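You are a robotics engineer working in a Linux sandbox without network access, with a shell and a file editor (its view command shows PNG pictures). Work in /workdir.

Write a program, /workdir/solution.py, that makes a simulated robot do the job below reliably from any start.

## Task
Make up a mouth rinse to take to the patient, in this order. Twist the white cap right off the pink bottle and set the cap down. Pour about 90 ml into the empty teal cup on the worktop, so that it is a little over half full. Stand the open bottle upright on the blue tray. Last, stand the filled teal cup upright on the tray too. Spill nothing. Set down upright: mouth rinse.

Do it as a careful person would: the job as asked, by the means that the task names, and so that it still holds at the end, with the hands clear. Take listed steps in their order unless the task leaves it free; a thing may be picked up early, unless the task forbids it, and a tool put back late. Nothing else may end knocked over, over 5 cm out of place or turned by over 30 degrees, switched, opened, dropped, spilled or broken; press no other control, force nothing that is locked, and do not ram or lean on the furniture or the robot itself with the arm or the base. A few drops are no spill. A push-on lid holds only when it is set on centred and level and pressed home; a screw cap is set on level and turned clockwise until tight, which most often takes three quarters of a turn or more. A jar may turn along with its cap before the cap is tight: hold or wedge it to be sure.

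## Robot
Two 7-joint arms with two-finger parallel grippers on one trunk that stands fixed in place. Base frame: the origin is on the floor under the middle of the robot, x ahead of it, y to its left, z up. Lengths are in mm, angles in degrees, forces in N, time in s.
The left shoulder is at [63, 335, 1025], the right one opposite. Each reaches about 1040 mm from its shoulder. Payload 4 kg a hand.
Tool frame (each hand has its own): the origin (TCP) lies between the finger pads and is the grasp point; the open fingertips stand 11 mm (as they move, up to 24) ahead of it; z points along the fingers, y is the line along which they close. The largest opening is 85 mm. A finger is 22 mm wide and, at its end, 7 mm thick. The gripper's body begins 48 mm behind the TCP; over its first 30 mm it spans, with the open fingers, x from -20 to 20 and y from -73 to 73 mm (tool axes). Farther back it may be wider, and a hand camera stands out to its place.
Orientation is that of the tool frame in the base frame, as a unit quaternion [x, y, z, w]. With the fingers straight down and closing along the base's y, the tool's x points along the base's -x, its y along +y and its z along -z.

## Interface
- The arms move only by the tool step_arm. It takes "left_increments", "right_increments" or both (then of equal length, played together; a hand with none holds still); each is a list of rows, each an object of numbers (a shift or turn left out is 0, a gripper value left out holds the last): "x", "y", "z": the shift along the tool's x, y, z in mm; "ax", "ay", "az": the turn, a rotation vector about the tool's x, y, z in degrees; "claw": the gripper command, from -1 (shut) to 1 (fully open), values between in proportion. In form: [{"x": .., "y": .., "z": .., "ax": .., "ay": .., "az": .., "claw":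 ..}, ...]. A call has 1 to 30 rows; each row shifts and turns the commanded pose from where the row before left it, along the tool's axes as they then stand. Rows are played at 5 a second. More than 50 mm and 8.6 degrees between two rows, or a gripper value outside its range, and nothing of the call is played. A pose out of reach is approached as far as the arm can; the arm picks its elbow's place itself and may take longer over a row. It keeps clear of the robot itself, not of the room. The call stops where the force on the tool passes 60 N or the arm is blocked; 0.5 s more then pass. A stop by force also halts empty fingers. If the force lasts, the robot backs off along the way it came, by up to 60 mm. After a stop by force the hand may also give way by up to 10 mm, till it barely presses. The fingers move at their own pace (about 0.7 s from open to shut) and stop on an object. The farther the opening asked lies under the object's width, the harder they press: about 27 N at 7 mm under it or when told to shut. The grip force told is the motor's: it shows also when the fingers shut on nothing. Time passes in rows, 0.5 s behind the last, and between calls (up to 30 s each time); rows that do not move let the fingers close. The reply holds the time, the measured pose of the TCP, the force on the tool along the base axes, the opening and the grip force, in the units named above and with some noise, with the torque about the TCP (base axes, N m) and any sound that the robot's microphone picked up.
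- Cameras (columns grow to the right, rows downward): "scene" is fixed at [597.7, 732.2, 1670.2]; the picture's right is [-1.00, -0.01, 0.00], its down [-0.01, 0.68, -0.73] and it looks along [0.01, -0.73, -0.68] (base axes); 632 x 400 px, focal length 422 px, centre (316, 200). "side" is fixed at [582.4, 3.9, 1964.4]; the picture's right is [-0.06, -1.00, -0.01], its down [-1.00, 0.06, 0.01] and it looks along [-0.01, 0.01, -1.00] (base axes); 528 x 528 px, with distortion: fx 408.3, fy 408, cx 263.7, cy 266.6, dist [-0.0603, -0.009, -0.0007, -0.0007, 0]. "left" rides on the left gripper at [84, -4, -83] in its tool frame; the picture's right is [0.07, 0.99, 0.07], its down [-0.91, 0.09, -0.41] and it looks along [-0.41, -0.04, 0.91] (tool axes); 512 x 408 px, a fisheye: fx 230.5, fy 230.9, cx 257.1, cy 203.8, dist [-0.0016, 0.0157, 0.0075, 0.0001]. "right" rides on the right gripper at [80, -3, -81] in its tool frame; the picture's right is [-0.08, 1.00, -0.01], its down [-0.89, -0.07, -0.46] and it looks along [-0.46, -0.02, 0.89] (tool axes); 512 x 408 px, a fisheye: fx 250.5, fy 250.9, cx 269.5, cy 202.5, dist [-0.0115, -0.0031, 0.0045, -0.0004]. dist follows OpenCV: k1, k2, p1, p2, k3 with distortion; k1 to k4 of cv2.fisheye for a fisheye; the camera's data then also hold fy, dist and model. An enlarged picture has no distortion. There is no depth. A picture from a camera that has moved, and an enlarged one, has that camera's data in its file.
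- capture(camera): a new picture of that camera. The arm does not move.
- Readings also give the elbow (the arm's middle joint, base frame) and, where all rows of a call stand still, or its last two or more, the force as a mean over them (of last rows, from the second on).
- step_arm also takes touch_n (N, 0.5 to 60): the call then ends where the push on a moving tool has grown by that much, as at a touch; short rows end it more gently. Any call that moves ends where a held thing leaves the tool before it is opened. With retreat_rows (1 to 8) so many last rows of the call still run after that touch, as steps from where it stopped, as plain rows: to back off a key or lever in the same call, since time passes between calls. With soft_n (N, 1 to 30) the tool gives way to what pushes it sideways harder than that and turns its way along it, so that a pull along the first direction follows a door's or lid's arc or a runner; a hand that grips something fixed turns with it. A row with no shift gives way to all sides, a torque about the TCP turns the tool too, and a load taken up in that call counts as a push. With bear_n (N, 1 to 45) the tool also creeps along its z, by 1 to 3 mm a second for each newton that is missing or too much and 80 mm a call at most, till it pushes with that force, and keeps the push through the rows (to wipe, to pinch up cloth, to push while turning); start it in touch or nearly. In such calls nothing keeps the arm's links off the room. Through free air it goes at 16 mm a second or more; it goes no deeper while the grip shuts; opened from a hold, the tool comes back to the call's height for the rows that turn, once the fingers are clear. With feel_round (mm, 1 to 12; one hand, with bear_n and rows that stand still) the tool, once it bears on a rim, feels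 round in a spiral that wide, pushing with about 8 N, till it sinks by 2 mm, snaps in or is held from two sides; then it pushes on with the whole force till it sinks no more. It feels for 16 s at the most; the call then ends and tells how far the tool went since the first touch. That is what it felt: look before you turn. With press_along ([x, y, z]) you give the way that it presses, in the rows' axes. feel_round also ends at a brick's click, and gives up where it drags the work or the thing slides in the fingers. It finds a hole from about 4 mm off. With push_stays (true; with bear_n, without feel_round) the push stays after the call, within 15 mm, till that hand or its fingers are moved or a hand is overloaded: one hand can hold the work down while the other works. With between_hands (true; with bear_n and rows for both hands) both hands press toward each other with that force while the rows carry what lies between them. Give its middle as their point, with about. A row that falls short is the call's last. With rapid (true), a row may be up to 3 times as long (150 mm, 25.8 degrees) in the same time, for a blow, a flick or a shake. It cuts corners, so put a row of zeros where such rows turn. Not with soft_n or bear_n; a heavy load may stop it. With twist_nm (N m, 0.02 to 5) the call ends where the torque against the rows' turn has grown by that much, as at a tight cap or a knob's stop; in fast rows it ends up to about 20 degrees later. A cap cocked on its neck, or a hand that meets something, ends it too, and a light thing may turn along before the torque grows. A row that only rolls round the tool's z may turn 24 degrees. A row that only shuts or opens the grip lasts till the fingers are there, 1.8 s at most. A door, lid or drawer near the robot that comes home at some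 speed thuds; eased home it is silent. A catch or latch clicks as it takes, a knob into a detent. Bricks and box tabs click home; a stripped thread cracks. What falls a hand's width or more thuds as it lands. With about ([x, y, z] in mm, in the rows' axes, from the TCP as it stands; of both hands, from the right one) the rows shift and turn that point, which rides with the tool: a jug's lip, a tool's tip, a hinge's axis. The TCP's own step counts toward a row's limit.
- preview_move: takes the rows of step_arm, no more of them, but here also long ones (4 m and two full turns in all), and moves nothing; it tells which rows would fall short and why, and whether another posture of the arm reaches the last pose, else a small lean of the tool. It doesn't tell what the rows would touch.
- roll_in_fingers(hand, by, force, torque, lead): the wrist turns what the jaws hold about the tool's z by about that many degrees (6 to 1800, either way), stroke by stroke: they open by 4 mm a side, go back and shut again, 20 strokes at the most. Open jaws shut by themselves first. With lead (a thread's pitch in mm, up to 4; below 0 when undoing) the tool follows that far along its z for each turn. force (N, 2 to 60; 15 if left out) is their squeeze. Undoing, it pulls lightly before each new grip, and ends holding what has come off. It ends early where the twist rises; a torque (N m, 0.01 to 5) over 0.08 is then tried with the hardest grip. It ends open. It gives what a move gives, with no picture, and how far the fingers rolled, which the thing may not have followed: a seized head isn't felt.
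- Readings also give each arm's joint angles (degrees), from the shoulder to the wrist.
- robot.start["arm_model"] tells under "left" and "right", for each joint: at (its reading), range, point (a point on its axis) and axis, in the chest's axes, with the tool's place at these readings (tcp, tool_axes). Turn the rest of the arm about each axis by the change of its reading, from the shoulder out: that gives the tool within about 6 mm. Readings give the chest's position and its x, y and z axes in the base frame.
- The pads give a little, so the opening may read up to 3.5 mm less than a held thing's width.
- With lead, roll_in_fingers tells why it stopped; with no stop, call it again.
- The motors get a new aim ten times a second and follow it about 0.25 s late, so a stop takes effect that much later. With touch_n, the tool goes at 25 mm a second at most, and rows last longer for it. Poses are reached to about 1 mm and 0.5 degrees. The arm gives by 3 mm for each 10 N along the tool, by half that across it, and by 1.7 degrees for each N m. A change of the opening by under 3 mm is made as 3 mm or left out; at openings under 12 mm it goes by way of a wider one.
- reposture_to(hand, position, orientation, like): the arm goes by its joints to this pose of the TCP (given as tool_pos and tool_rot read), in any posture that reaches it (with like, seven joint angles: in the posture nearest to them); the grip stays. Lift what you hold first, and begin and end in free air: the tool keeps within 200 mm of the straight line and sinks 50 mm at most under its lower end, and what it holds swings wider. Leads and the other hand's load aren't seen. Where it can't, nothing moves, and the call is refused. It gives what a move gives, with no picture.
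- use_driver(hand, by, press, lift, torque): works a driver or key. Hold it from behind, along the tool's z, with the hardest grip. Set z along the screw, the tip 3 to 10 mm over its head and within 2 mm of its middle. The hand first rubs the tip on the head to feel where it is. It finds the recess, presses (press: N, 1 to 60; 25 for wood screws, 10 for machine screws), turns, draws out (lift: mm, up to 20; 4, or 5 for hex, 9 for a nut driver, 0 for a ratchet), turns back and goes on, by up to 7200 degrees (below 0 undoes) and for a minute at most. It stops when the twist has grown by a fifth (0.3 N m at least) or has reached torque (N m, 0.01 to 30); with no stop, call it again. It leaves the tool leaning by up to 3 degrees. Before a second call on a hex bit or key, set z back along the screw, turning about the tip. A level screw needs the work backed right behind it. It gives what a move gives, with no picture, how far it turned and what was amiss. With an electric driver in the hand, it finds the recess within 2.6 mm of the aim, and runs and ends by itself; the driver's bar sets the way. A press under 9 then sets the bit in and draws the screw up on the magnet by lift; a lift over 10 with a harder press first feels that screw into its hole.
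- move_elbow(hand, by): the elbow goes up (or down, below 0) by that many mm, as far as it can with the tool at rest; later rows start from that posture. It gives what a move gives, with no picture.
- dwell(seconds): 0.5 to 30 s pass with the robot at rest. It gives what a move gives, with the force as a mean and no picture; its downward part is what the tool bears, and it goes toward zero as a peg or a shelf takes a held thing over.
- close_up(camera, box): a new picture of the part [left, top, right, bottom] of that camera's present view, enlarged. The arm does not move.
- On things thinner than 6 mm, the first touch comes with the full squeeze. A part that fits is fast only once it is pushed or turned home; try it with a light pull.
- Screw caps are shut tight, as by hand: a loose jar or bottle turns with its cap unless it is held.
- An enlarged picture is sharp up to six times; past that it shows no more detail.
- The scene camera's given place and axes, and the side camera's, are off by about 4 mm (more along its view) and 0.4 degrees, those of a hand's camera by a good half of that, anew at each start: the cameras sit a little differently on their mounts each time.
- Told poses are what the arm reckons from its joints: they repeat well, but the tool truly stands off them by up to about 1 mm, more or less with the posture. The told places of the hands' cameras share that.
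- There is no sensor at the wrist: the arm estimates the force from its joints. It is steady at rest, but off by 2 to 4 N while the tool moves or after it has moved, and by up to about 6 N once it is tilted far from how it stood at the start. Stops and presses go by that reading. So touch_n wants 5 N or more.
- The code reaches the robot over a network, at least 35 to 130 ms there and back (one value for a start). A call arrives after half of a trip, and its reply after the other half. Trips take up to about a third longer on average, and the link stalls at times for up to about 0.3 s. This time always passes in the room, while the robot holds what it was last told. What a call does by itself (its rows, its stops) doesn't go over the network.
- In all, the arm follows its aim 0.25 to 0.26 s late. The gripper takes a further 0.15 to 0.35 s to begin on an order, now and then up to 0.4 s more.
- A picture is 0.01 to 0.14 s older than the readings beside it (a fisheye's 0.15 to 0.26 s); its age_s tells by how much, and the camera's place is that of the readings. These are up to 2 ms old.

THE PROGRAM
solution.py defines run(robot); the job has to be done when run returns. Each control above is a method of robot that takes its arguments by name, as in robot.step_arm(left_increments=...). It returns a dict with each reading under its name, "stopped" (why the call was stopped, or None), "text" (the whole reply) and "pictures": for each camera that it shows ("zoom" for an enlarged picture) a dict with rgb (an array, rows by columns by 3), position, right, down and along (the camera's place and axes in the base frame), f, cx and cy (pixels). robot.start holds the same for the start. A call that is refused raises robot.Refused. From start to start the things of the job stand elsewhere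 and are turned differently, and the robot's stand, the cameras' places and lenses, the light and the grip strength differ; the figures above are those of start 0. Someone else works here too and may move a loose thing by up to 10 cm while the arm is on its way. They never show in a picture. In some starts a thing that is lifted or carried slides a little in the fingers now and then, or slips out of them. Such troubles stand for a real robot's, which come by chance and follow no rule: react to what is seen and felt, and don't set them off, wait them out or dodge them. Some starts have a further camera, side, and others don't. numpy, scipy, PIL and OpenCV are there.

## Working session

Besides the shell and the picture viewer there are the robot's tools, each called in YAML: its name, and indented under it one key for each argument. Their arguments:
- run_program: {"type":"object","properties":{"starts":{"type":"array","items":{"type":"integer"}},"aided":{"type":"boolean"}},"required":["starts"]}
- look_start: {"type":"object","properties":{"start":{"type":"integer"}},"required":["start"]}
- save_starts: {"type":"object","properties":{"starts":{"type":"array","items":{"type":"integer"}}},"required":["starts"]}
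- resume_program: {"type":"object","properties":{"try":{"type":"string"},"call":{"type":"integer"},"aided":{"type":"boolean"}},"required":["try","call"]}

Start 0 reads:
time_s: 0.0
left_tool_pos: [335.5, 171.0, 1185.9]
left_tool_rot: [0.0, 1.0, 0.0, -0.001]
left_ft_force: [0.0, 0.0, 0.0]
left_ft_torque: [0.0, 0.0, 0.0]
left_width: 85.0
left_grip_force: 0.0
left_joint angles: [30.8, 1.1, 1.1, 79.8, 0.0, 99.2, 150.2]
left_elbow: [70.0, 329.9, 1444.9]
right_tool_pos: [332.2, -175.6, 1186.1]
right_tool_rot: [-0.001, 1.0, 0.0, 0.0]
right_ft_force: [0.0, 0.0, 0.0]
right_ft_torque: [0.0, 0.0, 0.0]
right_width: 85.0
right_grip_force: 0.0
right_joint angles: [27.6, 0.4, -1.7, 80.4, 0.0, 99.2, 150.8]
right_elbow: [64.9, -332.9, 1445.9]
chest position: [-0.0, -0.1, 1024.8]
chest axes: [[1.0, -0.0003, 0.0], [0.0003, 1.0, 0.0], [0.0, 0.0, 1.0]]
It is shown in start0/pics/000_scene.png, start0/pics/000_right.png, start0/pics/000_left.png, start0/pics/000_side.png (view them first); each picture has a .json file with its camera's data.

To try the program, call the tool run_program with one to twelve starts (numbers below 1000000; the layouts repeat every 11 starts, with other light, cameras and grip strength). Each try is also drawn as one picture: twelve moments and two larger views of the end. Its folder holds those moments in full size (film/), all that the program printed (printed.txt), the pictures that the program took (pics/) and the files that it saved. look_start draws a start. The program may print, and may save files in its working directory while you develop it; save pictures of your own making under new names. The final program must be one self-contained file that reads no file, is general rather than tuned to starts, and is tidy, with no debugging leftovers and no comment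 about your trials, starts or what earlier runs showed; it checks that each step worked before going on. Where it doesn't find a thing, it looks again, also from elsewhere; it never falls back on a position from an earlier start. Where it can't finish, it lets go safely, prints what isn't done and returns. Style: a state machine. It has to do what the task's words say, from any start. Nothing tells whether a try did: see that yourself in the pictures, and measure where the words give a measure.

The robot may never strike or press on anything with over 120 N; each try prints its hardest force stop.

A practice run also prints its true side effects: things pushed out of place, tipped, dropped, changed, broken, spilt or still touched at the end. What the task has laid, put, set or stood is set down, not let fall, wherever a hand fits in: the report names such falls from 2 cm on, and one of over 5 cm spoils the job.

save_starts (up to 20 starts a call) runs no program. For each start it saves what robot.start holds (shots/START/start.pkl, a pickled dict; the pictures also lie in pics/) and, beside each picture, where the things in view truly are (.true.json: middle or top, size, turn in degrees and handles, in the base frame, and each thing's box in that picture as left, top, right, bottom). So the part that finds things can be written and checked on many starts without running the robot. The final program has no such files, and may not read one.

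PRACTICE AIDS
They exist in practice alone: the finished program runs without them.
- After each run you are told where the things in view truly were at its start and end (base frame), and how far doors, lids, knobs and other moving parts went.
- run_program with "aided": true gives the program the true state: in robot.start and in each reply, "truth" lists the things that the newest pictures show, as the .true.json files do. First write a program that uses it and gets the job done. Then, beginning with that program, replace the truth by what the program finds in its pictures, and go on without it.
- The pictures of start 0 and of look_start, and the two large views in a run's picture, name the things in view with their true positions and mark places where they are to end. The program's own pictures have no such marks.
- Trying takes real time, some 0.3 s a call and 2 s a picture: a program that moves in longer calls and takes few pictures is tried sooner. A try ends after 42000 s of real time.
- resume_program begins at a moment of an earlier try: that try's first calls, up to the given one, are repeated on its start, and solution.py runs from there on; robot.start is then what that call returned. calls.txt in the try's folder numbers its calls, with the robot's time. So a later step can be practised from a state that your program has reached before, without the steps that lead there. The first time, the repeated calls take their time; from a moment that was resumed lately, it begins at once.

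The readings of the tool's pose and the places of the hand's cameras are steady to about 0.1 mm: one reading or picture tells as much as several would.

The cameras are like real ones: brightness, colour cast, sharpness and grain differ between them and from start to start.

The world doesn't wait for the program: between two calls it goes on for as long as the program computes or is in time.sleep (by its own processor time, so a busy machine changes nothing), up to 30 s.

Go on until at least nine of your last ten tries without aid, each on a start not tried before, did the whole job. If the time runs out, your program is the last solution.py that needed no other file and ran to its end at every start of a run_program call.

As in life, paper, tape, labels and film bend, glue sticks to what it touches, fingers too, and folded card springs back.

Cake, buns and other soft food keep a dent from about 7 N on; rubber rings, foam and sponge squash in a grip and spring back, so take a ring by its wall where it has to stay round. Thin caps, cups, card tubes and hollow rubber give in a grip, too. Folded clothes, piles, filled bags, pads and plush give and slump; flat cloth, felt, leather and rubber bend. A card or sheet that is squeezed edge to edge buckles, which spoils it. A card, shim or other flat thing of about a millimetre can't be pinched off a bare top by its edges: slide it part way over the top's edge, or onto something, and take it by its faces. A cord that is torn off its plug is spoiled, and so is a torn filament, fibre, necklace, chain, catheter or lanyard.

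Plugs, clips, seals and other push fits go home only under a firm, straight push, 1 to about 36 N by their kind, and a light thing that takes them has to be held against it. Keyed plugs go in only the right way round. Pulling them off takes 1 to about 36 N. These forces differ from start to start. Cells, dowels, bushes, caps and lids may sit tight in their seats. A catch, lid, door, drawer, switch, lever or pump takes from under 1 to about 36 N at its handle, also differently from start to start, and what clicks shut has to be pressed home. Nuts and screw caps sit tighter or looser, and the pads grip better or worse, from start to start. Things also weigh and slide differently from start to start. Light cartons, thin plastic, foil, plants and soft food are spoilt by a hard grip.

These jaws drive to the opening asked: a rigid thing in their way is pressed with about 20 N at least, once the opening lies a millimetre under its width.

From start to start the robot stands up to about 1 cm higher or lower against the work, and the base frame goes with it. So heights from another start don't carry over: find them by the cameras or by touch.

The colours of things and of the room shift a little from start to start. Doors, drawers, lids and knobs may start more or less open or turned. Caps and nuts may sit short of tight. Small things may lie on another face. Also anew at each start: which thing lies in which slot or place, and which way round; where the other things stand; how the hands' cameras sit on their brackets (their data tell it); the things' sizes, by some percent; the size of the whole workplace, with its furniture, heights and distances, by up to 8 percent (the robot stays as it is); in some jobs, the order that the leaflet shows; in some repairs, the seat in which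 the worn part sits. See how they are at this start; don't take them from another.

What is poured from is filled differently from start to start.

```bash
cd /workdir; ls -laR . | head -50; cat start0/pics/*.json; nproc; python3 -c "import cv2, scipy, numpy; print(cv2.__version__, scipy.__version__, numpy.__version__)"
```

```text
.:
total 16
drwxr-xr-x  4 agent agent 4096 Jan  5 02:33 .
drwxr-xr-x 22 root  root  4096 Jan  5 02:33 ..
drwxr-xr-x  2 agent agent 4096 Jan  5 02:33 pics
drwxr-xr-x  3 agent agent 4096 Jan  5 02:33 start0

./pics:
total 8
drwxr-xr-x 2 agent agent 4096 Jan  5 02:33 .
drwxr-xr-x 4 agent agent 4096 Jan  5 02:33 ..

./start0:
total 12
drwxr-xr-x 3 agent agent 4096 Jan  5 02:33 .
drwxr-xr-x 4 agent agent 4096 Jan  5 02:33 ..
drwxr-xr-x 2 agent agent 4096 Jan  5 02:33 pics

./start0/pics:
total 1308
drwxr-xr-x 2 agent agent   4096 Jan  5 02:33 .
drwxr-xr-x 3 agent agent   4096 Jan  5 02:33 ..
-rw-r--r-- 1 agent agent    274 Jan  1  1970 000_left.json
-rw-r--r-- 1 agent agent 291653 Jan  1  1970 000_left.png
-rw-r--r-- 1 agent agent    276 Jan  1  1970 000_right.json
-rw-r--r-- 1 agent agent 269025 Jan  1  1970 000_right.png
-rw-r--r-- 1 agent agent    193 Jan  1  1970 000_scene.json
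-rw-r--r-- 1 agent agent 344666 Jan  1  1970 000_scene.png
-rw-r--r-- 1 agent agent    276 Jan  1  1970 000_side.json
-rw-r--r-- 1 agent agent 400344 Jan  1  1970 000_side.png
{"position": [252.0, 165.8, 1269.9], "right": [-0.0651, 0.9952, -0.0723], "down": [0.9094, 0.0891, 0.4063], "along": [0.4107, -0.0393, -0.9109], "f": 230.5, "cx": 257.1, "cy": 203.8, "fy": 230.9, "dist": [-0.0016, 0.0157, 0.0075, 0.0001], "model": "fisheye", "age_s": 0.185}{"position": [251.1, -179.5, 1267.2], "right": [0.0748, 0.9971, 0.0165], "down": [0.8872, -0.0741, 0.4555], "along": [0.4553, -0.0195, -0.8901], "f": 250.5, "cx": 269.5, "cy": 202.5, "fy": 250.9, "dist": [-0.0115, -0.0031, 0.0045, -0.0004], "model": "fisheye", "age_s": 0.247}{"position": [597.7, 732.2, 1670.2], "right": [-1.0, -0.0091, 0.0], "down": [-0.0062, 0.683, -0.7304], "along": [0.0066, -0.7303, -0.6831], "f": 421.5, "cx": 316.0, "cy": 200.0, "age_s": 0.036}{"position": [582.4, 3.9, 1964.4], "right": [-0.0572, -0.9983, -0.0145], "down": [-0.9983, 0.057, 0.0087], "along": [-0.0078, 0.015, -0.9999], "f": 408.3, "cx": 263.7, "cy": 266.6, "fy": 408.0, "dist": [-0.0603, -0.009, -0.0007, -0.0007, 0], "model": "radial", "age_s": 0.065}2
4.12.0 1.16.1 2.3.5
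```

View /workdir/start0/pics/000_scene.png

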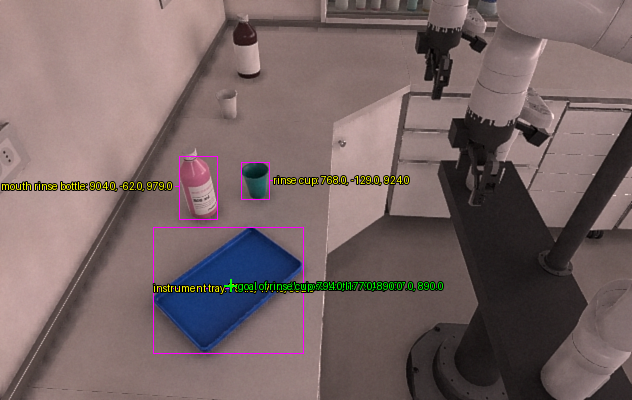

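View /workdir/start0/pics/000_side.png

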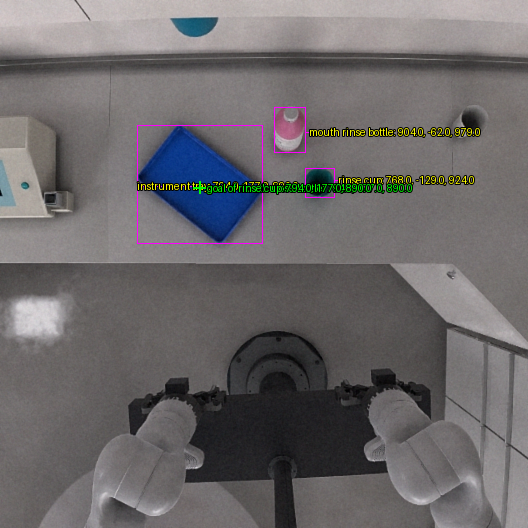

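View /workdir/start0/pics/000_left.png

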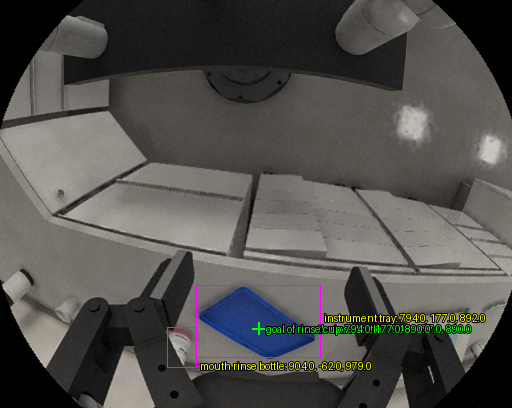

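View /workdir/start0/pics/000_right.png

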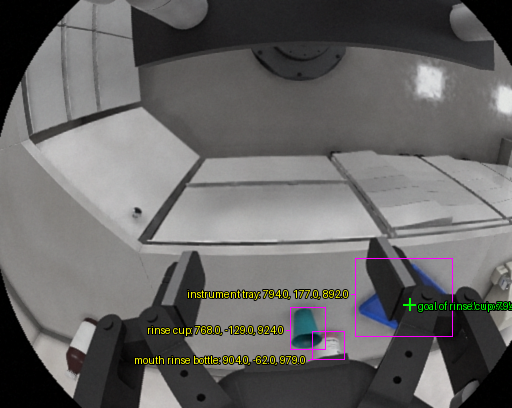

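save_starts:
  starts: [0,1,2,3,4,5,6,7,8,9,10,11,12,13,14,15,16,17,18,19]

```text
shots/0: start.pkl, pics/000_scene.true.json, pics/000_right.true.json, pics/000_left.true.json, pics/000_side.true.json
shots/1: start.pkl, pics/000_scene.true.json, pics/000_right.true.json, pics/000_left.true.json, pics/000_side.true.json
shots/2: start.pkl, pics/000_scene.true.json, pics/000_right.true.json, pics/000_left.true.json, pics/000_side.true.json
shots/3: start.pkl, pics/000_scene.true.json, pics/000_right.true.json, pics/000_left.true.json, pics/000_side.true.json
shots/4: start.pkl, pics/000_scene.true.json, pics/000_right.true.json, pics/000_left.true.json, pics/000_side.true.json
shots/5: start.pkl, pics/000_scene.true.json, pics/000_right.true.json, pics/000_left.true.json, pics/000_side.true.json
shots/6: start.pkl, pics/000_scene.true.json, pics/000_right.true.json, pics/000_left.true.json, pics/000_side.true.json
shots/7: start.pkl, pics/000_scene.true.json, pics/000_right.true.json, pics/000_left.true.json, pics/000_side.true.json
shots/8: start.pkl, pics/000_scene.true.json, pics/000_right.true.json, pics/000_left.true.json, pics/000_side.true.json
shots/9: start.pkl, pics/000_scene.true.json, pics/000_right.true.json, pics/000_left.true.json, pics/000_side.true.json
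shots/10: start.pkl, pics/000_scene.true.json, pics/000_right.true.json, pics/000_left.true.json, pics/000_side.true.json
shots/11: start.pkl, pics/000_scene.true.json, pics/000_right.true.json, pics/000_left.true.json, pics/000_side.true.json
shots/12: start.pkl, pics/000_scene.true.json, pics/000_right.true.json, pics/000_left.true.json, pics/000_side.true.json
shots/13: start.pkl, pics/000_scene.true.json, pics/000_right.true.json, pics/000_left.true.json, pics/000_side.true.json
shots/14: start.pkl, pics/000_scene.true.json, pics/000_right.true.json, pics/000_left.true.json, pics/000_side.true.json
shots/15: start.pkl, pics/000_scene.true.json, pics/000_right.true.json, pics/000_left.true.json, pics/000_side.true.json
shots/16: start.pkl, pics/000_scene.true.json, pics/000_right.true.json, pics/000_left.true.json, pics/000_side.true.json
shots/17: start.pkl, pics/000_scene.true.json, pics/000_right.true.json, pics/000_left.true.json, pics/000_side.true.json
shots/18: start.pkl, pics/000_scene.true.json, pics/000_right.true.json, pics/000_left.true.json, pics/000_side.true.json
shots/19: start.pkl, pics/000_scene.true.json, pics/000_right.true.json, pics/000_left.true.json, pics/000_side.true.json
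```

```bash
cd /workdir; ls shots/0 shots/0/pics; cat shots/0/pics/000_scene.true.json; echo; python3 -c "
import pickle
d=pickle.load(open('shots/0/start.pkl','rb'))
for k,v in d.items():
    if k=='pictures':
        for c,p in v.items(): print(c,{a:(b if a!='rgb' else b.shape) for a,b in p.items()})
    else: print(k,':',v)
"
python3 -c "
import json
for s in range(20):
    d=json.load(open(f'/workdir/shots/{s}/pics/000_side.true.json'))
    print(s,d)
"
```

```text
shots/0:
pics
start.pkl

shots/0/pics:
000_left.json
000_left.png
000_left.true.json
000_right.json
000_right.png
000_right.true.json
000_scene.json
000_scene.png
000_scene.true.json
000_side.json
000_side.png
000_side.true.json
{"time_s": 0.0, "things": [{"name": "mouth rinse bottle", "centre": [904.0, -62.0, 979.0], "size": [71.0, 71.0, 193.0], "yaw": -151.0, "tilt": 0, "foot_top_z": [882.0, 1075.0], "box": [179, 156, 217, 219]}, {"name": "rinse cup", "centre": [768.0, -129.0, 924.0], "size": [73.0, 69.0, 83.0], "yaw": -26.0, "tilt": 0, "foot_top_z": [882.0, 965.0], "box": [241, 162, 269, 199]}, {"name": "instrument tray", "centre": [794.0, 177.0, 892.0], "size": [287.0, 185.0, 18.0], "yaw": -131.0, "tilt": 0, "foot_top_z": [882.0, 901.0], "box": [153, 227, 303, 353]}]}
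stopped : None
text : time_s: 0.0
left_tool_pos: [335.5, 171.0, 1185.9]
left_tool_rot: [0.0, 1.0, 0.0, -0.001]
left_ft_force: [0.0, 0.0, 0.0]
left_ft_torque: [0.0, 0.0, 0.0]
left_width: 85.0
left_grip_force: 0.0
left_joint angles: [30.8, 1.1, 1.1, 79.8, 0.0, 99.2, 150.2]
left_elbow: [70.0, 329.9, 1444.9]
right_tool_pos: [332.2, -175.6, 1186.1]
right_tool_rot: [-0.001, 1.0, 0.0, 0.0]
right_ft_force: [0.0, 0.0, 0.0]
right_ft_torque: [0.0, 0.0, 0.0]
right_width: 85.0
right_grip_force: 0.0
right_joint angles: [27.6, 0.4, -1.7, 80.4, 0.0, 99.2, 150.8]
right_elbow: [64.9, -332.9, 1445.9]
chest position: [-0.0, -0.1, 1024.8]
chest axes: [[1.0, -0.0003, 0.0], [0.0003, 1.0, 0.0], [0.0, 0.0, 1.0]]
time_s : 0.0
left_tool_pos : [335.5, 171.0, 1185.9]
left_tool_rot : [0.0, 1.0, 0.0, -0.001]
left_ft_force : [0.0, 0.0, 0.0]
left_ft_torque : [0.0, 0.0, 0.0]
left_width : 85.0
left_grip_force : 0.0
left_joint angles : [30.8, 1.1, 1.1, 79.8, 0.0, 99.2, 150.2]
left_elbow : [70.0, 329.9, 1444.9]
right_tool_pos : [332.2, -175.6, 1186.1]
right_tool_rot : [-0.001, 1.0, 0.0, 0.0]
right_ft_force : [0.0, 0.0, 0.0]
right_ft_torque : [0.0, 0.0, 0.0]
right_width : 85.0
right_grip_force : 0.0
right_joint angles : [27.6, 0.4, -1.7, 80.4, 0.0, 99.2, 150.8]
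right_elbow : [64.9, -332.9, 1445.9]
chest position : [-0.0, -0.1, 1024.8]
chest axes : [[1.0, -0.0003, 0.0], [0.0003, 1.0, 0.0], [0.0, 0.0, 1.0]]
scene {'position': array([ 597.7,  732.2, 1670.2]), 'right': array([-1.    , -0.0091,  0.    ]), 'down': array([-0.0062,  0.683 , -0.7304]), 'along': array([ 0.0066, -0.7303, -0.6831]), 'f': 421.5, 'cx': 316.0, 'cy': 200.0, 'age_s': 0.036, 'rgb': (400, 632, 3)}
right {'position': array([ 251.1, -179.5, 1267.2]), 'right': array([0.0748, 0.9971, 0.0165]), 'down': array([ 0.8872, -0.0741,  0.4555]), 'along': array([ 0.4553, -0.0195, -0.8901]), 'f': 250.5, 'cx': 269.5, 'cy': 202.5, 'fy': 250.9, 'dist': array([-0.0115, -0.0031,  0.0045, -0.0004]), 'model': 'fisheye', 'age_s': 0.247, 'rgb': (408, 512, 3)}
left {'position': array([ 252. ,  165.8, 1269.9]), 'right': array([-0.0651,  0.9952, -0.0723]), 'down': array([0.9094, 0.0891, 0.4063]), 'along': array([ 0.4107, -0.0393, -0.9109]), 'f': 230.5, 'cx': 257.1, 'cy': 203.8, 'fy': 230.9, 'dist': array([-0.0016,  0.0157,  0.0075,  0.0001]), 'model': 'fisheye', 'age_s': 0.185, 'rgb': (408, 512, 3)}
side {'position': array([ 582.4,    3.9, 1964.4]), 'right': array([-0.0572, -0.9983, -0.0145]), 'down': array([-0.9983,  0.057 ,  0.0087]), 'along': array([-0.0078,  0.015 , -0.9999]), 'f': 408.3, 'cx': 263.7, 'cy': 266.6, 'fy': 408.0, 'dist': array([-0.0603, -0.009 , -0.0007, -0.0007,  0.    ]), 'model': 'radial', 'age_s': 0.065, 'rgb': (528, 528, 3)}
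arm_model : {'left': {'at': [30.79, 1.08, 1.06, 79.8, -0.04, 99.21, 150.2], 'range': [[-175.0, 175.0], [-126.0, 126.0], [-175.0, 175.0], [2.0, 145.0], [-175.0, 175.0], [-117.0, 117.0], [-175.0, 175.0]], 'point': [[60.0, 330.0, -128.4], [62.8, 334.6, 0.0], [69.4, 338.1, 210.3], [69.7, 330.5, 420.7], [245.2, 222.9, 453.7], [336.0, 170.9, 470.5], [335.6, 170.8, 303.0]], 'axis': [[0.0, 0.0, -1.0], [0.5119, 0.859, 0.0], [0.0163, -0.0097, 0.9998], [0.4959, 0.8684, 0.0003], [0.8574, -0.4897, 0.1584], [0.496, 0.8683, -0.0004], [-0.0016, 0.0005, -1.0]], 'slides': [False, False, False, False, False, False, False], 'tcp': [335.4, 170.9, 161.0], 'tool_axes': [[-1.0, -0.0011, 0.0016], [-0.0011, 1.0, 0.0005], [-0.0016, 0.0005, -1.0]]}, 'right': {'at': [27.61, 0.42, -1.69, 80.41, -0.01, 99.18, 150.83], 'range': [[-175.0, 175.0], [-126.0, 126.0], [-175.0, 175.0], [2.0, 145.0], [-175.0, 175.0], [-117.0, 117.0], [-175.0, 175.0]], 'point': [[60.0, -330.0, -128.4], [62.5, -334.8, 0.0], [66.8, -339.7, 210.4], [65.0, -333.4, 420.8], [241.4, -227.2, 454.0], [332.5, -175.9, 470.9], [332.3, -175.7, 303.4]], 'axis': [[0.0, 0.0, 1.0], [-0.4634, 0.8862, 0.0], [-0.0064, -0.0034, -1.0], [-0.4894, 0.8721, 0.0002], [-0.8609, -0.4831, -0.1594], [-0.4894, 0.8721, 0.0004], [0.0003, -0.0003, 1.0]], 'slides': [False, False, False, False, False, False, False], 'tcp': [332.3, -175.6, 161.4], 'tool_axes': [[-1.0, -0.0023, 0.0003], [-0.0023, 1.0, 0.0003], [-0.0003, 0.0003, -1.0]]}}
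0 {'time_s': 0.0, 'things': [{'name': 'mouth rinse bottle', 'centre': [904.0, -62.0, 979.0], 'size': [71.0, 71.0, 193.0], 'yaw': -151.0, 'tilt': 0, 'foot_top_z': [882.0, 1075.0], 'box': [274, 107, 305, 152]}, {'name': 'rinse cup', 'centre': [768.0, -129.0, 924.0], 'size': [73.0, 69.0, 83.0], 'yaw': -26.0, 'tilt': 0, 'foot_top_z': [882.0, 965.0], 'box': [305, 168, 334, 197]}, {'name': 'instrument tray', 'centre': [794.0, 177.0, 892.0], 'size': [287.0, 185.0, 18.0], 'yaw': -131.0, 'tilt': 0, 'foot_top_z': [882.0, 901.0], 'box': [137, 125, 262, 243]}]}
1 {'time_s': 0.0, 'things': [{'name': 'mouth rinse bottle', 'centre': [790.0, 0.0, 976.0], 'size': [71.0, 71.0, 192.0], 'yaw': 158.0, 'tilt': 0, 'foot_top_z': [880.0, 1072.0], 'box': [232, 183, 269, 242]}, {'name': 'rinse cup', 'centre': [711.0, -289.0, 921.0], 'size': [73.0, 69.0, 83.0], 'yaw': -101.0, 'tilt': 0, 'foot_top_z': [880.0, 963.0], 'box': [380, 204, 416, 246]}, {'name': 'instrument tray', 'centre': [620.0, 266.0, 889.0], 'size': [287.0, 184.0, 18.0], 'yaw': -88.0, 'tilt': 0, 'foot_top_z': [880.0, 898.0], 'box': [65, 267, 213, 381]}]}
2 {'time_s': 0.0, 'things': [{'name': 'mouth rinse bottle', 'centre': [834.0, -225.0, 944.0], 'size': [70.0, 70.0, 188.0], 'yaw': 22.0, 'tilt': 0, 'foot_top_z': [850.0, 1038.0], 'box': [309, 142, 347, 197]}, {'name': 'rinse cup', 'centre': [603.0, -11.0, 891.0], 'size': [71.0, 68.0, 81.0], 'yaw': -23.0, 'tilt': 0, 'foot_top_z': [850.0, 931.0], 'box': [312, 301, 348, 337]}, {'name': 'instrument tray', 'centre': [844.0, 337.0, 859.0], 'size': [280.0, 180.0, 18.0], 'yaw': -133.0, 'tilt': 0, 'foot_top_z': [850.0, 868.0], 'box': [48, 307, 192, 398]}]}
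3 {'time_s': 0.0, 'things': [{'name': 'mouth rinse bottle', 'centre': [661.0, -2.0, 935.0], 'size': [68.0, 68.0, 185.0], 'yaw': 46.0, 'tilt': 0, 'foot_top_z': [842.0, 1027.0], 'box': [292, 271, 322, 305]}, {'name': 'rinse cup', 'centre': [743.0, -354.0, 882.0], 'size': [70.0, 66.0, 79.0], 'yaw': 27.0, 'tilt': 0, 'foot_top_z': [842.0, 922.0], 'box': [297, 421, 326, 451]}, {'name': 'instrument tray', 'centre': [775.0, 349.0, 851.0], 'size': [275.0, 177.0, 18.0], 'yaw': -126.0, 'tilt': 0, 'foot_top_z': [842.0, 860.0], 'box': [312, 135, 419, 234]}, {'name': 'lid', 'centre': [661.0, -2.0, 1023.0], 'size': [30.0, 30.0, 16.0], 'yaw': 116.0, 'tilt': 0, 'foot_top_z': [1016.0, 1031.0], 'box': [303, 274, 316, 288]}]}
4 {'time_s': 0.0, 'things': [{'name': 'mouth rinse bottle', 'centre': [862.0, -215.0, 948.0], 'size': [70.0, 70.0, 188.0], 'yaw': 83.0, 'tilt': 0, 'foot_top_z': [854.0, 1042.0], 'box': [325, 119, 368, 175]}, {'name': 'rinse cup', 'centre': [752.0, -54.0, 895.0], 'size': [71.0, 68.0, 81.0], 'yaw': 117.0, 'tilt': 0, 'foot_top_z': [854.0, 935.0], 'box': [288, 209, 324, 246]}, {'name': 'instrument tray', 'centre': [770.0, 378.0, 863.0], 'size': [280.0, 180.0, 18.0], 'yaw': -156.0, 'tilt': 0, 'foot_top_z': [854.0, 872.0], 'box': [40, 254, 196, 402]}]}
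5 {'time_s': 0.0, 'things': [{'name': 'mouth rinse bottle', 'centre': [926.0, -125.0, 958.0], 'size': [70.0, 70.0, 188.0], 'yaw': 10.0, 'tilt': 0, 'foot_top_z': [864.0, 1052.0], 'box': [304, 113, 351, 179]}, {'name': 'rinse cup', 'centre': [646.0, -153.0, 904.0], 'size': [71.0, 68.0, 81.0], 'yaw': 153.0, 'tilt': 0, 'foot_top_z': [864.0, 944.0], 'box': [365, 274, 408, 316]}, {'name': 'instrument tray', 'centre': [726.0, 196.0, 873.0], 'size': [280.0, 180.0, 18.0], 'yaw': -66.0, 'tilt': 0, 'foot_top_z': [864.0, 882.0], 'box': [84, 221, 267, 391]}]}
6 {'time_s': 0.0, 'things': [{'name': 'mouth rinse bottle', 'centre': [972.0, -37.0, 947.0], 'size': [70.0, 70.0, 188.0], 'yaw': -137.0, 'tilt': 0, 'foot_top_z': [853.0, 1041.0], 'box': [358, 166, 417, 239]}, {'name': 'rinse cup', 'centre': [842.0, -39.0, 894.0], 'size': [71.0, 68.0, 81.0], 'yaw': 106.0, 'tilt': 0, 'foot_top_z': [853.0, 934.0], 'box': [328, 252, 375, 302]}, {'name': 'instrument tray', 'centre': [829.0, 194.0, 862.0], 'size': [280.0, 180.0, 18.0], 'yaw': -137.0, 'tilt': 0, 'foot_top_z': [853.0, 871.0], 'box': [141, 139, 289, 324]}]}
7 {'time_s': 0.0, 'things': [{'name': 'mouth rinse bottle', 'centre': [897.0, -261.0, 931.0], 'size': [68.0, 68.0, 183.0], 'yaw': -33.0, 'tilt': 0, 'foot_top_z': [839.0, 1022.0], 'box': [380, 217, 425, 266]}, {'name': 'rinse cup', 'centre': [650.0, -203.0, 879.0], 'size': [69.0, 66.0, 79.0], 'yaw': 170.0, 'tilt': 0, 'foot_top_z': [839.0, 918.0], 'box': [343, 327, 377, 361]}, {'name': 'instrument tray', 'centre': [854.0, 320.0, 848.0], 'size': [273.0, 175.0, 18.0], 'yaw': 79.0, 'tilt': 0, 'foot_top_z': [839.0, 857.0], 'box': [86, 170, 218, 271]}]}
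8 {'time_s': 0.0, 'things': [{'name': 'mouth rinse bottle', 'centre': [716.0, 443.0, 978.0], 'size': [71.0, 71.0, 192.0], 'yaw': 135.0, 'tilt': 0, 'foot_top_z': [882.0, 1074.0], 'box': [210, 153, 257, 219]}, {'name': 'rinse cup', 'centre': [903.0, 519.0, 923.0], 'size': [73.0, 69.0, 83.0], 'yaw': 157.0, 'tilt': 0, 'foot_top_z': [882.0, 964.0], 'box': [140, 68, 184, 122]}, {'name': 'instrument tray', 'centre': [550.0, 604.0, 891.0], 'size': [286.0, 184.0, 18.0], 'yaw': -100.0, 'tilt': 0, 'foot_top_z': [882.0, 900.0], 'box': [74, 255, 255, 380]}, {'name': 'lid', 'centre': [716.0, 443.0, 1070.0], 'size': [32.0, 32.0, 16.0], 'yaw': -145.0, 'tilt': 0, 'foot_top_z': [1062.0, 1078.0], 'box': [221, 152, 244, 177]}]}
9 {'time_s': 0.0, 'things': [{'name': 'mouth rinse bottle', 'centre': [756.0, -6.0, 954.0], 'size': [70.0, 70.0, 188.0], 'yaw': -51.0, 'tilt': 0, 'foot_top_z': [860.0, 1048.0], 'box': [255, 239, 283, 279]}, {'name': 'rinse cup', 'centre': [743.0, -335.0, 900.0], 'size': [71.0, 68.0, 81.0], 'yaw': 34.0, 'tilt': 0, 'foot_top_z': [860.0, 940.0], 'box': [375, 228, 403, 258]}, {'name': 'instrument tray', 'centre': [777.0, 395.0, 869.0], 'size': [280.0, 180.0, 18.0], 'yaw': -26.0, 'tilt': 0, 'foot_top_z': [860.0, 878.0], 'box': [74, 234, 170, 345]}, {'name': 'lid', 'centre': [756.0, -6.0, 1043.0], 'size': [31.0, 31.0, 16.0], 'yaw': -51.0, 'tilt': 0, 'foot_top_z': [1035.0, 1051.0], 'box': [261, 238, 275, 251]}]}
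10 {'time_s': 0.0, 'things': [{'name': 'mouth rinse bottle', 'centre': [911.0, 14.0, 943.0], 'size': [68.0, 68.0, 185.0], 'yaw': -70.0, 'tilt': 0, 'foot_top_z': [851.0, 1035.0], 'box': [201, 148, 235, 200]}, {'name': 'rinse cup', 'centre': [727.0, -7.0, 890.0], 'size': [70.0, 66.0, 79.0], 'yaw': -75.0, 'tilt': 0, 'foot_top_z': [851.0, 930.0], 'box': [269, 195, 299, 231]}, {'name': 'instrument tray', 'centre': [660.0, 464.0, 859.0], 'size': [275.0, 177.0, 18.0], 'yaw': -180.0, 'tilt': 0, 'foot_top_z': [851.0, 868.0], 'box': [103, 325, 248, 467]}]}
11 {'time_s': 0.0, 'things': [{'name': 'mouth rinse bottle', 'centre': [904.0, -62.0, 979.0], 'size': [71.0, 71.0, 193.0], 'yaw': -151.0, 'tilt': 0, 'foot_top_z': [882.0, 1075.0], 'box': [258, 109, 291, 155]}, {'name': 'rinse cup', 'centre': [768.0, -129.0, 924.0], 'size': [73.0, 69.0, 83.0], 'yaw': -26.0, 'tilt': 0, 'foot_top_z': [882.0, 965.0], 'box': [290, 173, 321, 205]}, {'name': 'instrument tray', 'centre': [794.0, 177.0, 892.0], 'size': [287.0, 185.0, 18.0], 'yaw': -131.0, 'tilt': 0, 'foot_top_z': [882.0, 901.0], 'box': [113, 126, 246, 251]}]}
12 {'time_s': 0.0, 'things': [{'name': 'mouth rinse bottle', 'centre': [790.0, 0.0, 976.0], 'size': [71.0, 71.0, 192.0], 'yaw': 158.0, 'tilt': 0, 'foot_top_z': [880.0, 1072.0], 'box': [188, 170, 229, 221]}, {'name': 'rinse cup', 'centre': [710.0, -290.0, 921.0], 'size': [73.0, 69.0, 83.0], 'yaw': -101.0, 'tilt': 0, 'foot_top_z': [880.0, 963.0], 'box': [328, 140, 361, 179]}, {'name': 'instrument tray', 'centre': [620.0, 266.0, 889.0], 'size': [287.0, 184.0, 18.0], 'yaw': -88.0, 'tilt': 0, 'foot_top_z': [880.0, 898.0], 'box': [70, 264, 226, 407]}]}
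13 {'time_s': 0.0, 'things': [{'name': 'mouth rinse bottle', 'centre': [834.0, -225.0, 944.0], 'size': [70.0, 70.0, 188.0], 'yaw': 22.0, 'tilt': 0, 'foot_top_z': [850.0, 1038.0], 'box': [169, 94, 208, 147]}, {'name': 'rinse cup', 'centre': [603.0, -11.0, 891.0], 'size': [71.0, 68.0, 81.0], 'yaw': -23.0, 'tilt': 0, 'foot_top_z': [850.0, 931.0], 'box': [273, 202, 306, 236]}, {'name': 'instrument tray', 'centre': [844.0, 337.0, 859.0], 'size': [280.0, 180.0, 18.0], 'yaw': -133.0, 'tilt': 0, 'foot_top_z': [850.0, 868.0], 'box': [98, 305, 245, 454]}]}
14 {'time_s': 0.0, 'things': [{'name': 'mouth rinse bottle', 'centre': [661.0, -2.0, 935.0], 'size': [68.0, 68.0, 185.0], 'yaw': 46.0, 'tilt': 0, 'foot_top_z': [842.0, 1027.0], 'box': [237, 222, 266, 253]}, {'name': 'rinse cup', 'centre': [743.0, -354.0, 882.0], 'size': [70.0, 66.0, 79.0], 'yaw': 27.0, 'tilt': 0, 'foot_top_z': [842.0, 922.0], 'box': [378, 188, 410, 216]}, {'name': 'instrument tray', 'centre': [774.0, 350.0, 851.0], 'size': [275.0, 177.0, 18.0], 'yaw': -126.0, 'tilt': 0, 'foot_top_z': [842.0, 860.0], 'box': [55, 141, 177, 255]}, {'name': 'lid', 'centre': [661.0, -2.0, 1023.0], 'size': [30.0, 30.0, 16.0], 'yaw': 116.0, 'tilt': 0, 'foot_top_z': [1016.0, 1031.0], 'box': [244, 228, 258, 242]}]}
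15 {'time_s': 0.0, 'things': [{'name': 'mouth rinse bottle', 'centre': [862.0, -215.0, 948.0], 'size': [70.0, 70.0, 188.0], 'yaw': 83.0, 'tilt': 0, 'foot_top_z': [854.0, 1042.0], 'box': [357, 218, 389, 247]}, {'name': 'rinse cup', 'centre': [752.0, -53.0, 895.0], 'size': [71.0, 68.0, 81.0], 'yaw': 117.0, 'tilt': 0, 'foot_top_z': [854.0, 935.0], 'box': [302, 208, 324, 231]}, {'name': 'instrument tray', 'centre': [770.0, 378.0, 863.0], 'size': [280.0, 180.0, 18.0], 'yaw': -156.0, 'tilt': 0, 'foot_top_z': [854.0, 872.0], 'box': [188, 86, 267, 176]}]}
16 {'time_s': 0.0, 'things': [{'name': 'mouth rinse bottle', 'centre': [926.0, -125.0, 958.0], 'size': [70.0, 70.0, 188.0], 'yaw': 10.0, 'tilt': 0, 'foot_top_z': [864.0, 1052.0], 'box': [346, 145, 395, 206]}, {'name': 'rinse cup', 'centre': [646.0, -153.0, 904.0], 'size': [71.0, 68.0, 81.0], 'yaw': 153.0, 'tilt': 0, 'foot_top_z': [864.0, 944.0], 'box': [299, 291, 338, 331]}, {'name': 'instrument tray', 'centre': [726.0, 196.0, 873.0], 'size': [280.0, 180.0, 18.0], 'yaw': -66.0, 'tilt': 0, 'foot_top_z': [864.0, 882.0], 'box': [101, 155, 248, 250]}]}
17 {'time_s': 0.0, 'things': [{'name': 'mouth rinse bottle', 'centre': [972.0, -37.0, 947.0], 'size': [70.0, 70.0, 188.0], 'yaw': -137.0, 'tilt': 0, 'foot_top_z': [853.0, 1041.0], 'box': [376, 227, 435, 309]}, {'name': 'rinse cup', 'centre': [842.0, -40.0, 894.0], 'size': [71.0, 68.0, 81.0], 'yaw': 106.0, 'tilt': 0, 'foot_top_z': [853.0, 934.0], 'box': [362, 318, 411, 376]}, {'name': 'instrument tray', 'centre': [829.0, 194.0, 862.0], 'size': [280.0, 180.0, 18.0], 'yaw': -137.0, 'tilt': 0, 'foot_top_z': [853.0, 871.0], 'box': [150, 235, 321, 422]}]}
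18 {'time_s': 0.0, 'things': [{'name': 'mouth rinse bottle', 'centre': [897.0, -260.0, 931.0], 'size': [68.0, 68.0, 183.0], 'yaw': -33.0, 'tilt': 0, 'foot_top_z': [839.0, 1022.0], 'box': [201, 109, 233, 163]}, {'name': 'rinse cup', 'centre': [650.0, -203.0, 879.0], 'size': [69.0, 66.0, 79.0], 'yaw': 170.0, 'tilt': 0, 'foot_top_z': [839.0, 918.0], 'box': [284, 189, 316, 228]}, {'name': 'instrument tray', 'centre': [854.0, 320.0, 848.0], 'size': [273.0, 175.0, 18.0], 'yaw': 79.0, 'tilt': 0, 'foot_top_z': [839.0, 857.0], 'box': [19, 297, 166, 443]}]}
19 {'time_s': 0.0, 'things': [{'name': 'mouth rinse bottle', 'centre': [716.0, 443.0, 978.0], 'size': [71.0, 71.0, 192.0], 'yaw': 135.0, 'tilt': 0, 'foot_top_z': [882.0, 1074.0], 'box': [203, 148, 250, 220]}, {'name': 'rinse cup', 'centre': [903.0, 519.0, 923.0], 'size': [73.0, 69.0, 83.0], 'yaw': 157.0, 'tilt': 0, 'foot_top_z': [882.0, 964.0], 'box': [131, 84, 173, 137]}, {'name': 'instrument tray', 'centre': [550.0, 604.0, 891.0], 'size': [286.0, 184.0, 18.0], 'yaw': -100.0, 'tilt': 0, 'foot_top_z': [882.0, 900.0], 'box': [78, 251, 263, 385]}, {'name': 'lid', 'centre': [716.0, 443.0, 1070.0], 'size': [32.0, 32.0, 16.0], 'yaw': -145.0, 'tilt': 0, 'foot_top_z': [1062.0, 1078.0], 'box': [213, 140, 235, 164]}]}
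```

```bash
cd /workdir; mkdir -p viz; cat > mont.py <<'E'
import pickle,sys,numpy as np,cv2
def mont(ims,cols,w=None):
    w=w or max(i.shape[1] for i in ims)
    ims=[cv2.resize(i,(w,int(i.shape[0]*w/i.shape[1]))) for i in ims]
    h=max(i.shape[0] for i in ims)
    rows=(len(ims)+cols-1)//cols
    M=np.zeros((rows*h,cols*w,3),np.uint8)
    for k,i in enumerate(ims): M[(k//cols)*h:(k//cols)*h+i.shape[0],(k%cols)*w:(k%cols+1)*w]=i
    return M
if __name__=='__main__':
  for cam in ['scene','side']:
    for j,rng in enumerate([range(0,6),range(6,12)]):
        ims=[]
        for s in rng:
            d=pickle.load(open(f'shots/{s}/start.pkl','rb'))
            if cam in d['pictures']:
                i=d['pictures'][cam]['rgb'][:,:,::-1].copy()
                cv2.putText(i,str(s),(5,25),0,0.8,(0,255,255),2); ims.append(i)
        cv2.imwrite(f'viz/{cam}{j}.png',mont(ims,3,640))
  for s in range(20):
    d=pickle.load(open(f'shots/{s}/start.pkl','rb'))
    print(s,d['left_tool_pos'],d['right_tool_pos'],d['chest position'],[ (c,p['position'].tolist(),p['along'].round(2).tolist(),p['f'],p['rgb'].shape[:2],p.get('model')) for c,p in d['pictures'].items() if c in('scene',)],[(p['f'],p['rgb'].shape[:2],p.get('model')) for c,p in d['pictures'].items() if c!='scene'])
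E
python3 mont.py
```

```text
0 [335.5, 171.0, 1185.9] [332.2, -175.6, 1186.1] [-0.0, -0.1, 1024.8] [('scene', [597.7, 732.2, 1670.2], [0.01, -0.73, -0.68], 421.5, (400, 632), None)] [(250.5, (408, 512), 'fisheye'), (230.5, (408, 512), 'fisheye'), (408.3, (528, 528), 'radial')]
1 [354.8, 124.6, 1183.3] [339.8, -160.6, 1183.2] [-0.1, 0.2, 1024.9] [('scene', [333.3, 545.1, 1782.0], [0.25, -0.56, -0.79], 339.3, (400, 632), None)] [(230.1, (408, 512), 'fisheye'), (261.2, (408, 512), 'fisheye'), (699.9, (528, 528), 'radial')]
2 [430.6, 161.5, 1149.4] [311.5, -571.3, 1149.4] [-0.0, 0.0, 1024.7] [('scene', [386.6, 1067.6, 1948.1], [0.18, -0.71, -0.68], 513.0, (400, 632), None)] [(241.4, (408, 512), 'fisheye'), (236.8, (408, 512), 'fisheye'), (618.2, (528, 528), 'radial')]
3 [348.8, 140.5, 1217.1] [437.0, -142.0, 1138.8] [-0.1, 0.2, 1024.8] [('scene', [405.8, 647.9, 1777.5], [0.25, -0.57, -0.78], 330.7, (400, 632), None)] [(250.5, (408, 512), 'fisheye'), (261.2, (408, 512), 'fisheye'), (419.3, (528, 528), 'radial')]
4 [351.0, 136.3, 1153.7] [421.5, -184.1, 1153.5] [0.2, -0.1, 1024.8] [('scene', [485.3, -501.5, 1707.6], [0.31, 0.63, -0.71], 521.7, (400, 632), None)] [(221.9, (408, 512), 'fisheye'), (225.0, (408, 512), 'fisheye'), (536.3, (528, 528), 'radial')]
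5 [416.3, 194.4, 1163.0] [349.1, -140.2, 1163.0] [-0.1, 0.0, 1024.8] [('scene', [327.1, -434.5, 1663.7], [0.44, 0.53, -0.73], 543.4, (400, 632), None)] [(247.4, (408, 512), 'fisheye'), (229.4, (408, 512), 'fisheye'), (600.0, (528, 528), 'radial')]
6 [331.2, 178.0, 1204.0] [353.8, -129.6, 1190.0] [-0.0, -0.0, 1024.9] [('scene', [594.4, 694.2, 1719.4], [0.04, -0.66, -0.75], 461.8, (400, 632), None)] [(245.8, (408, 512), 'fisheye'), (249.6, (408, 512), 'fisheye'), (686.1, (528, 528), 'radial')]
7 [428.9, 164.3, 1133.3] [422.4, -180.6, 1133.2] [-0.2, 0.0, 1024.6] [('scene', [934.1, -1007.9, 1659.4], [-0.23, 0.82, -0.53], 549.5, (400, 632), None)] [(257.9, (408, 512), 'fisheye'), (254.4, (408, 512), 'fisheye'), (495.8, (528, 528), 'radial')]
8 [363.8, 403.8, 1184.9] [376.0, 1.6, 1233.1] [0.1, 0.0, 1024.9] [('scene', [938.5, -203.5, 1634.5], [-0.45, 0.66, -0.59], 457.4, (400, 632), None)] [(257.8, (408, 512), 'fisheye'), (235.0, (408, 512), 'fisheye'), (706.5, (528, 528), 'radial')]
9 [328.6, 183.4, 1214.9] [411.5, -204.6, 1158.9] [0.1, -0.0, 1024.7] [('scene', [585.1, 628.6, 1857.9], [0.01, -0.54, -0.84], 313.3, (400, 632), None)] [(237.9, (408, 512), 'fisheye'), (256.7, (408, 512), 'fisheye'), (430.0, (528, 528), 'radial')]
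10 [323.7, 192.3, 1187.9] [363.0, -98.9, 1146.5] [0.0, 0.0, 1024.8] [('scene', [622.7, -326.1, 1756.9], [0.04, 0.6, -0.8], 485.4, (400, 632), None)] [(233.3, (408, 512), 'fisheye'), (258.1, (408, 512), 'fisheye'), (471.2, (528, 528), 'radial')]
11 [336.2, 168.7, 1186.2] [334.9, -172.5, 1186.1] [-0.0, -0.1, 1024.6] [('scene', [692.6, -622.9, 1596.5], [-0.09, 0.76, -0.64], 532.4, (400, 632), None)] [(243.4, (408, 512), 'fisheye'), (245.2, (408, 512), 'fisheye'), (426.8, (528, 528), 'radial')]
12 [340.3, 160.6, 1183.2] [339.1, -163.4, 1182.8] [0.0, 0.2, 1024.9] [('scene', [476.7, 625.9, 1756.0], [0.11, -0.63, -0.77], 338.1, (400, 632), None)] [(269.3, (408, 512), 'fisheye'), (250.5, (408, 512), 'fisheye'), (502.8, (528, 528), 'radial')]
13 [358.9, 114.9, 1148.8] [313.2, -570.6, 1148.9] [-0.1, 0.1, 1024.9] [('scene', [221.3, 714.3, 1720.4], [0.47, -0.58, -0.66], 428.2, (400, 632), None)] [(252.2, (408, 512), 'fisheye'), (225.9, (408, 512), 'fisheye'), (565.1, (528, 528), 'radial')]
14 [336.4, 168.4, 1209.4] [410.7, -206.6, 1138.1] [-0.0, 0.0, 1024.6] [('scene', [671.1, -743.6, 1581.0], [-0.07, 0.75, -0.66], 396.1, (400, 632), None)] [(229.3, (408, 512), 'fisheye'), (234.5, (408, 512), 'fisheye'), (449.1, (528, 528), 'radial')]
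15 [427.6, 169.0, 1153.6] [315.4, -569.6, 1188.0] [0.0, 0.1, 1025.0] [('scene', [415.5, -850.6, 1747.5], [0.2, 0.69, -0.7], 395.6, (400, 632), None)] [(255.0, (408, 512), 'fisheye'), (248.1, (408, 512), 'fisheye'), (388.4, (528, 528), 'radial')]
16 [353.7, 127.5, 1162.4] [327.5, -185.1, 1234.9] [0.2, 0.1, 1024.7] [('scene', [628.0, -667.2, 1595.6], [-0.01, 0.78, -0.63], 508.5, (400, 632), None)] [(240.7, (408, 512), 'fisheye'), (278.7, (408, 512), 'fisheye'), (564.7, (528, 528), 'radial')]
17 [339.0, 162.9, 1208.2] [424.5, -176.0, 1152.1] [0.0, -0.0, 1024.8] [('scene', [582.6, -540.8, 1616.7], [0.26, 0.72, -0.65], 549.5, (400, 632), None)] [(234.2, (408, 512), 'fisheye'), (231.7, (408, 512), 'fisheye'), (699.9, (528, 528), 'radial')]
18 [367.0, 82.2, 1132.9] [337.1, -166.2, 1186.4] [0.0, 0.1, 1024.8] [('scene', [431.8, -457.5, 1793.2], [0.34, 0.49, -0.8], 452.3, (400, 632), None)] [(269.7, (408, 512), 'fisheye'), (245.7, (408, 512), 'fisheye'), (685.2, (528, 528), 'radial')]
19 [358.0, 409.4, 1184.8] [457.4, 46.9, 1184.5] [-0.0, -0.1, 1024.7] [('scene', [892.5, -108.1, 1703.8], [-0.37, 0.63, -0.68], 516.6, (400, 632), None)] [(248.7, (408, 512), 'fisheye'), (260.1, (408, 512), 'fisheye'), (662.9, (528, 528), 'radial')]
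```

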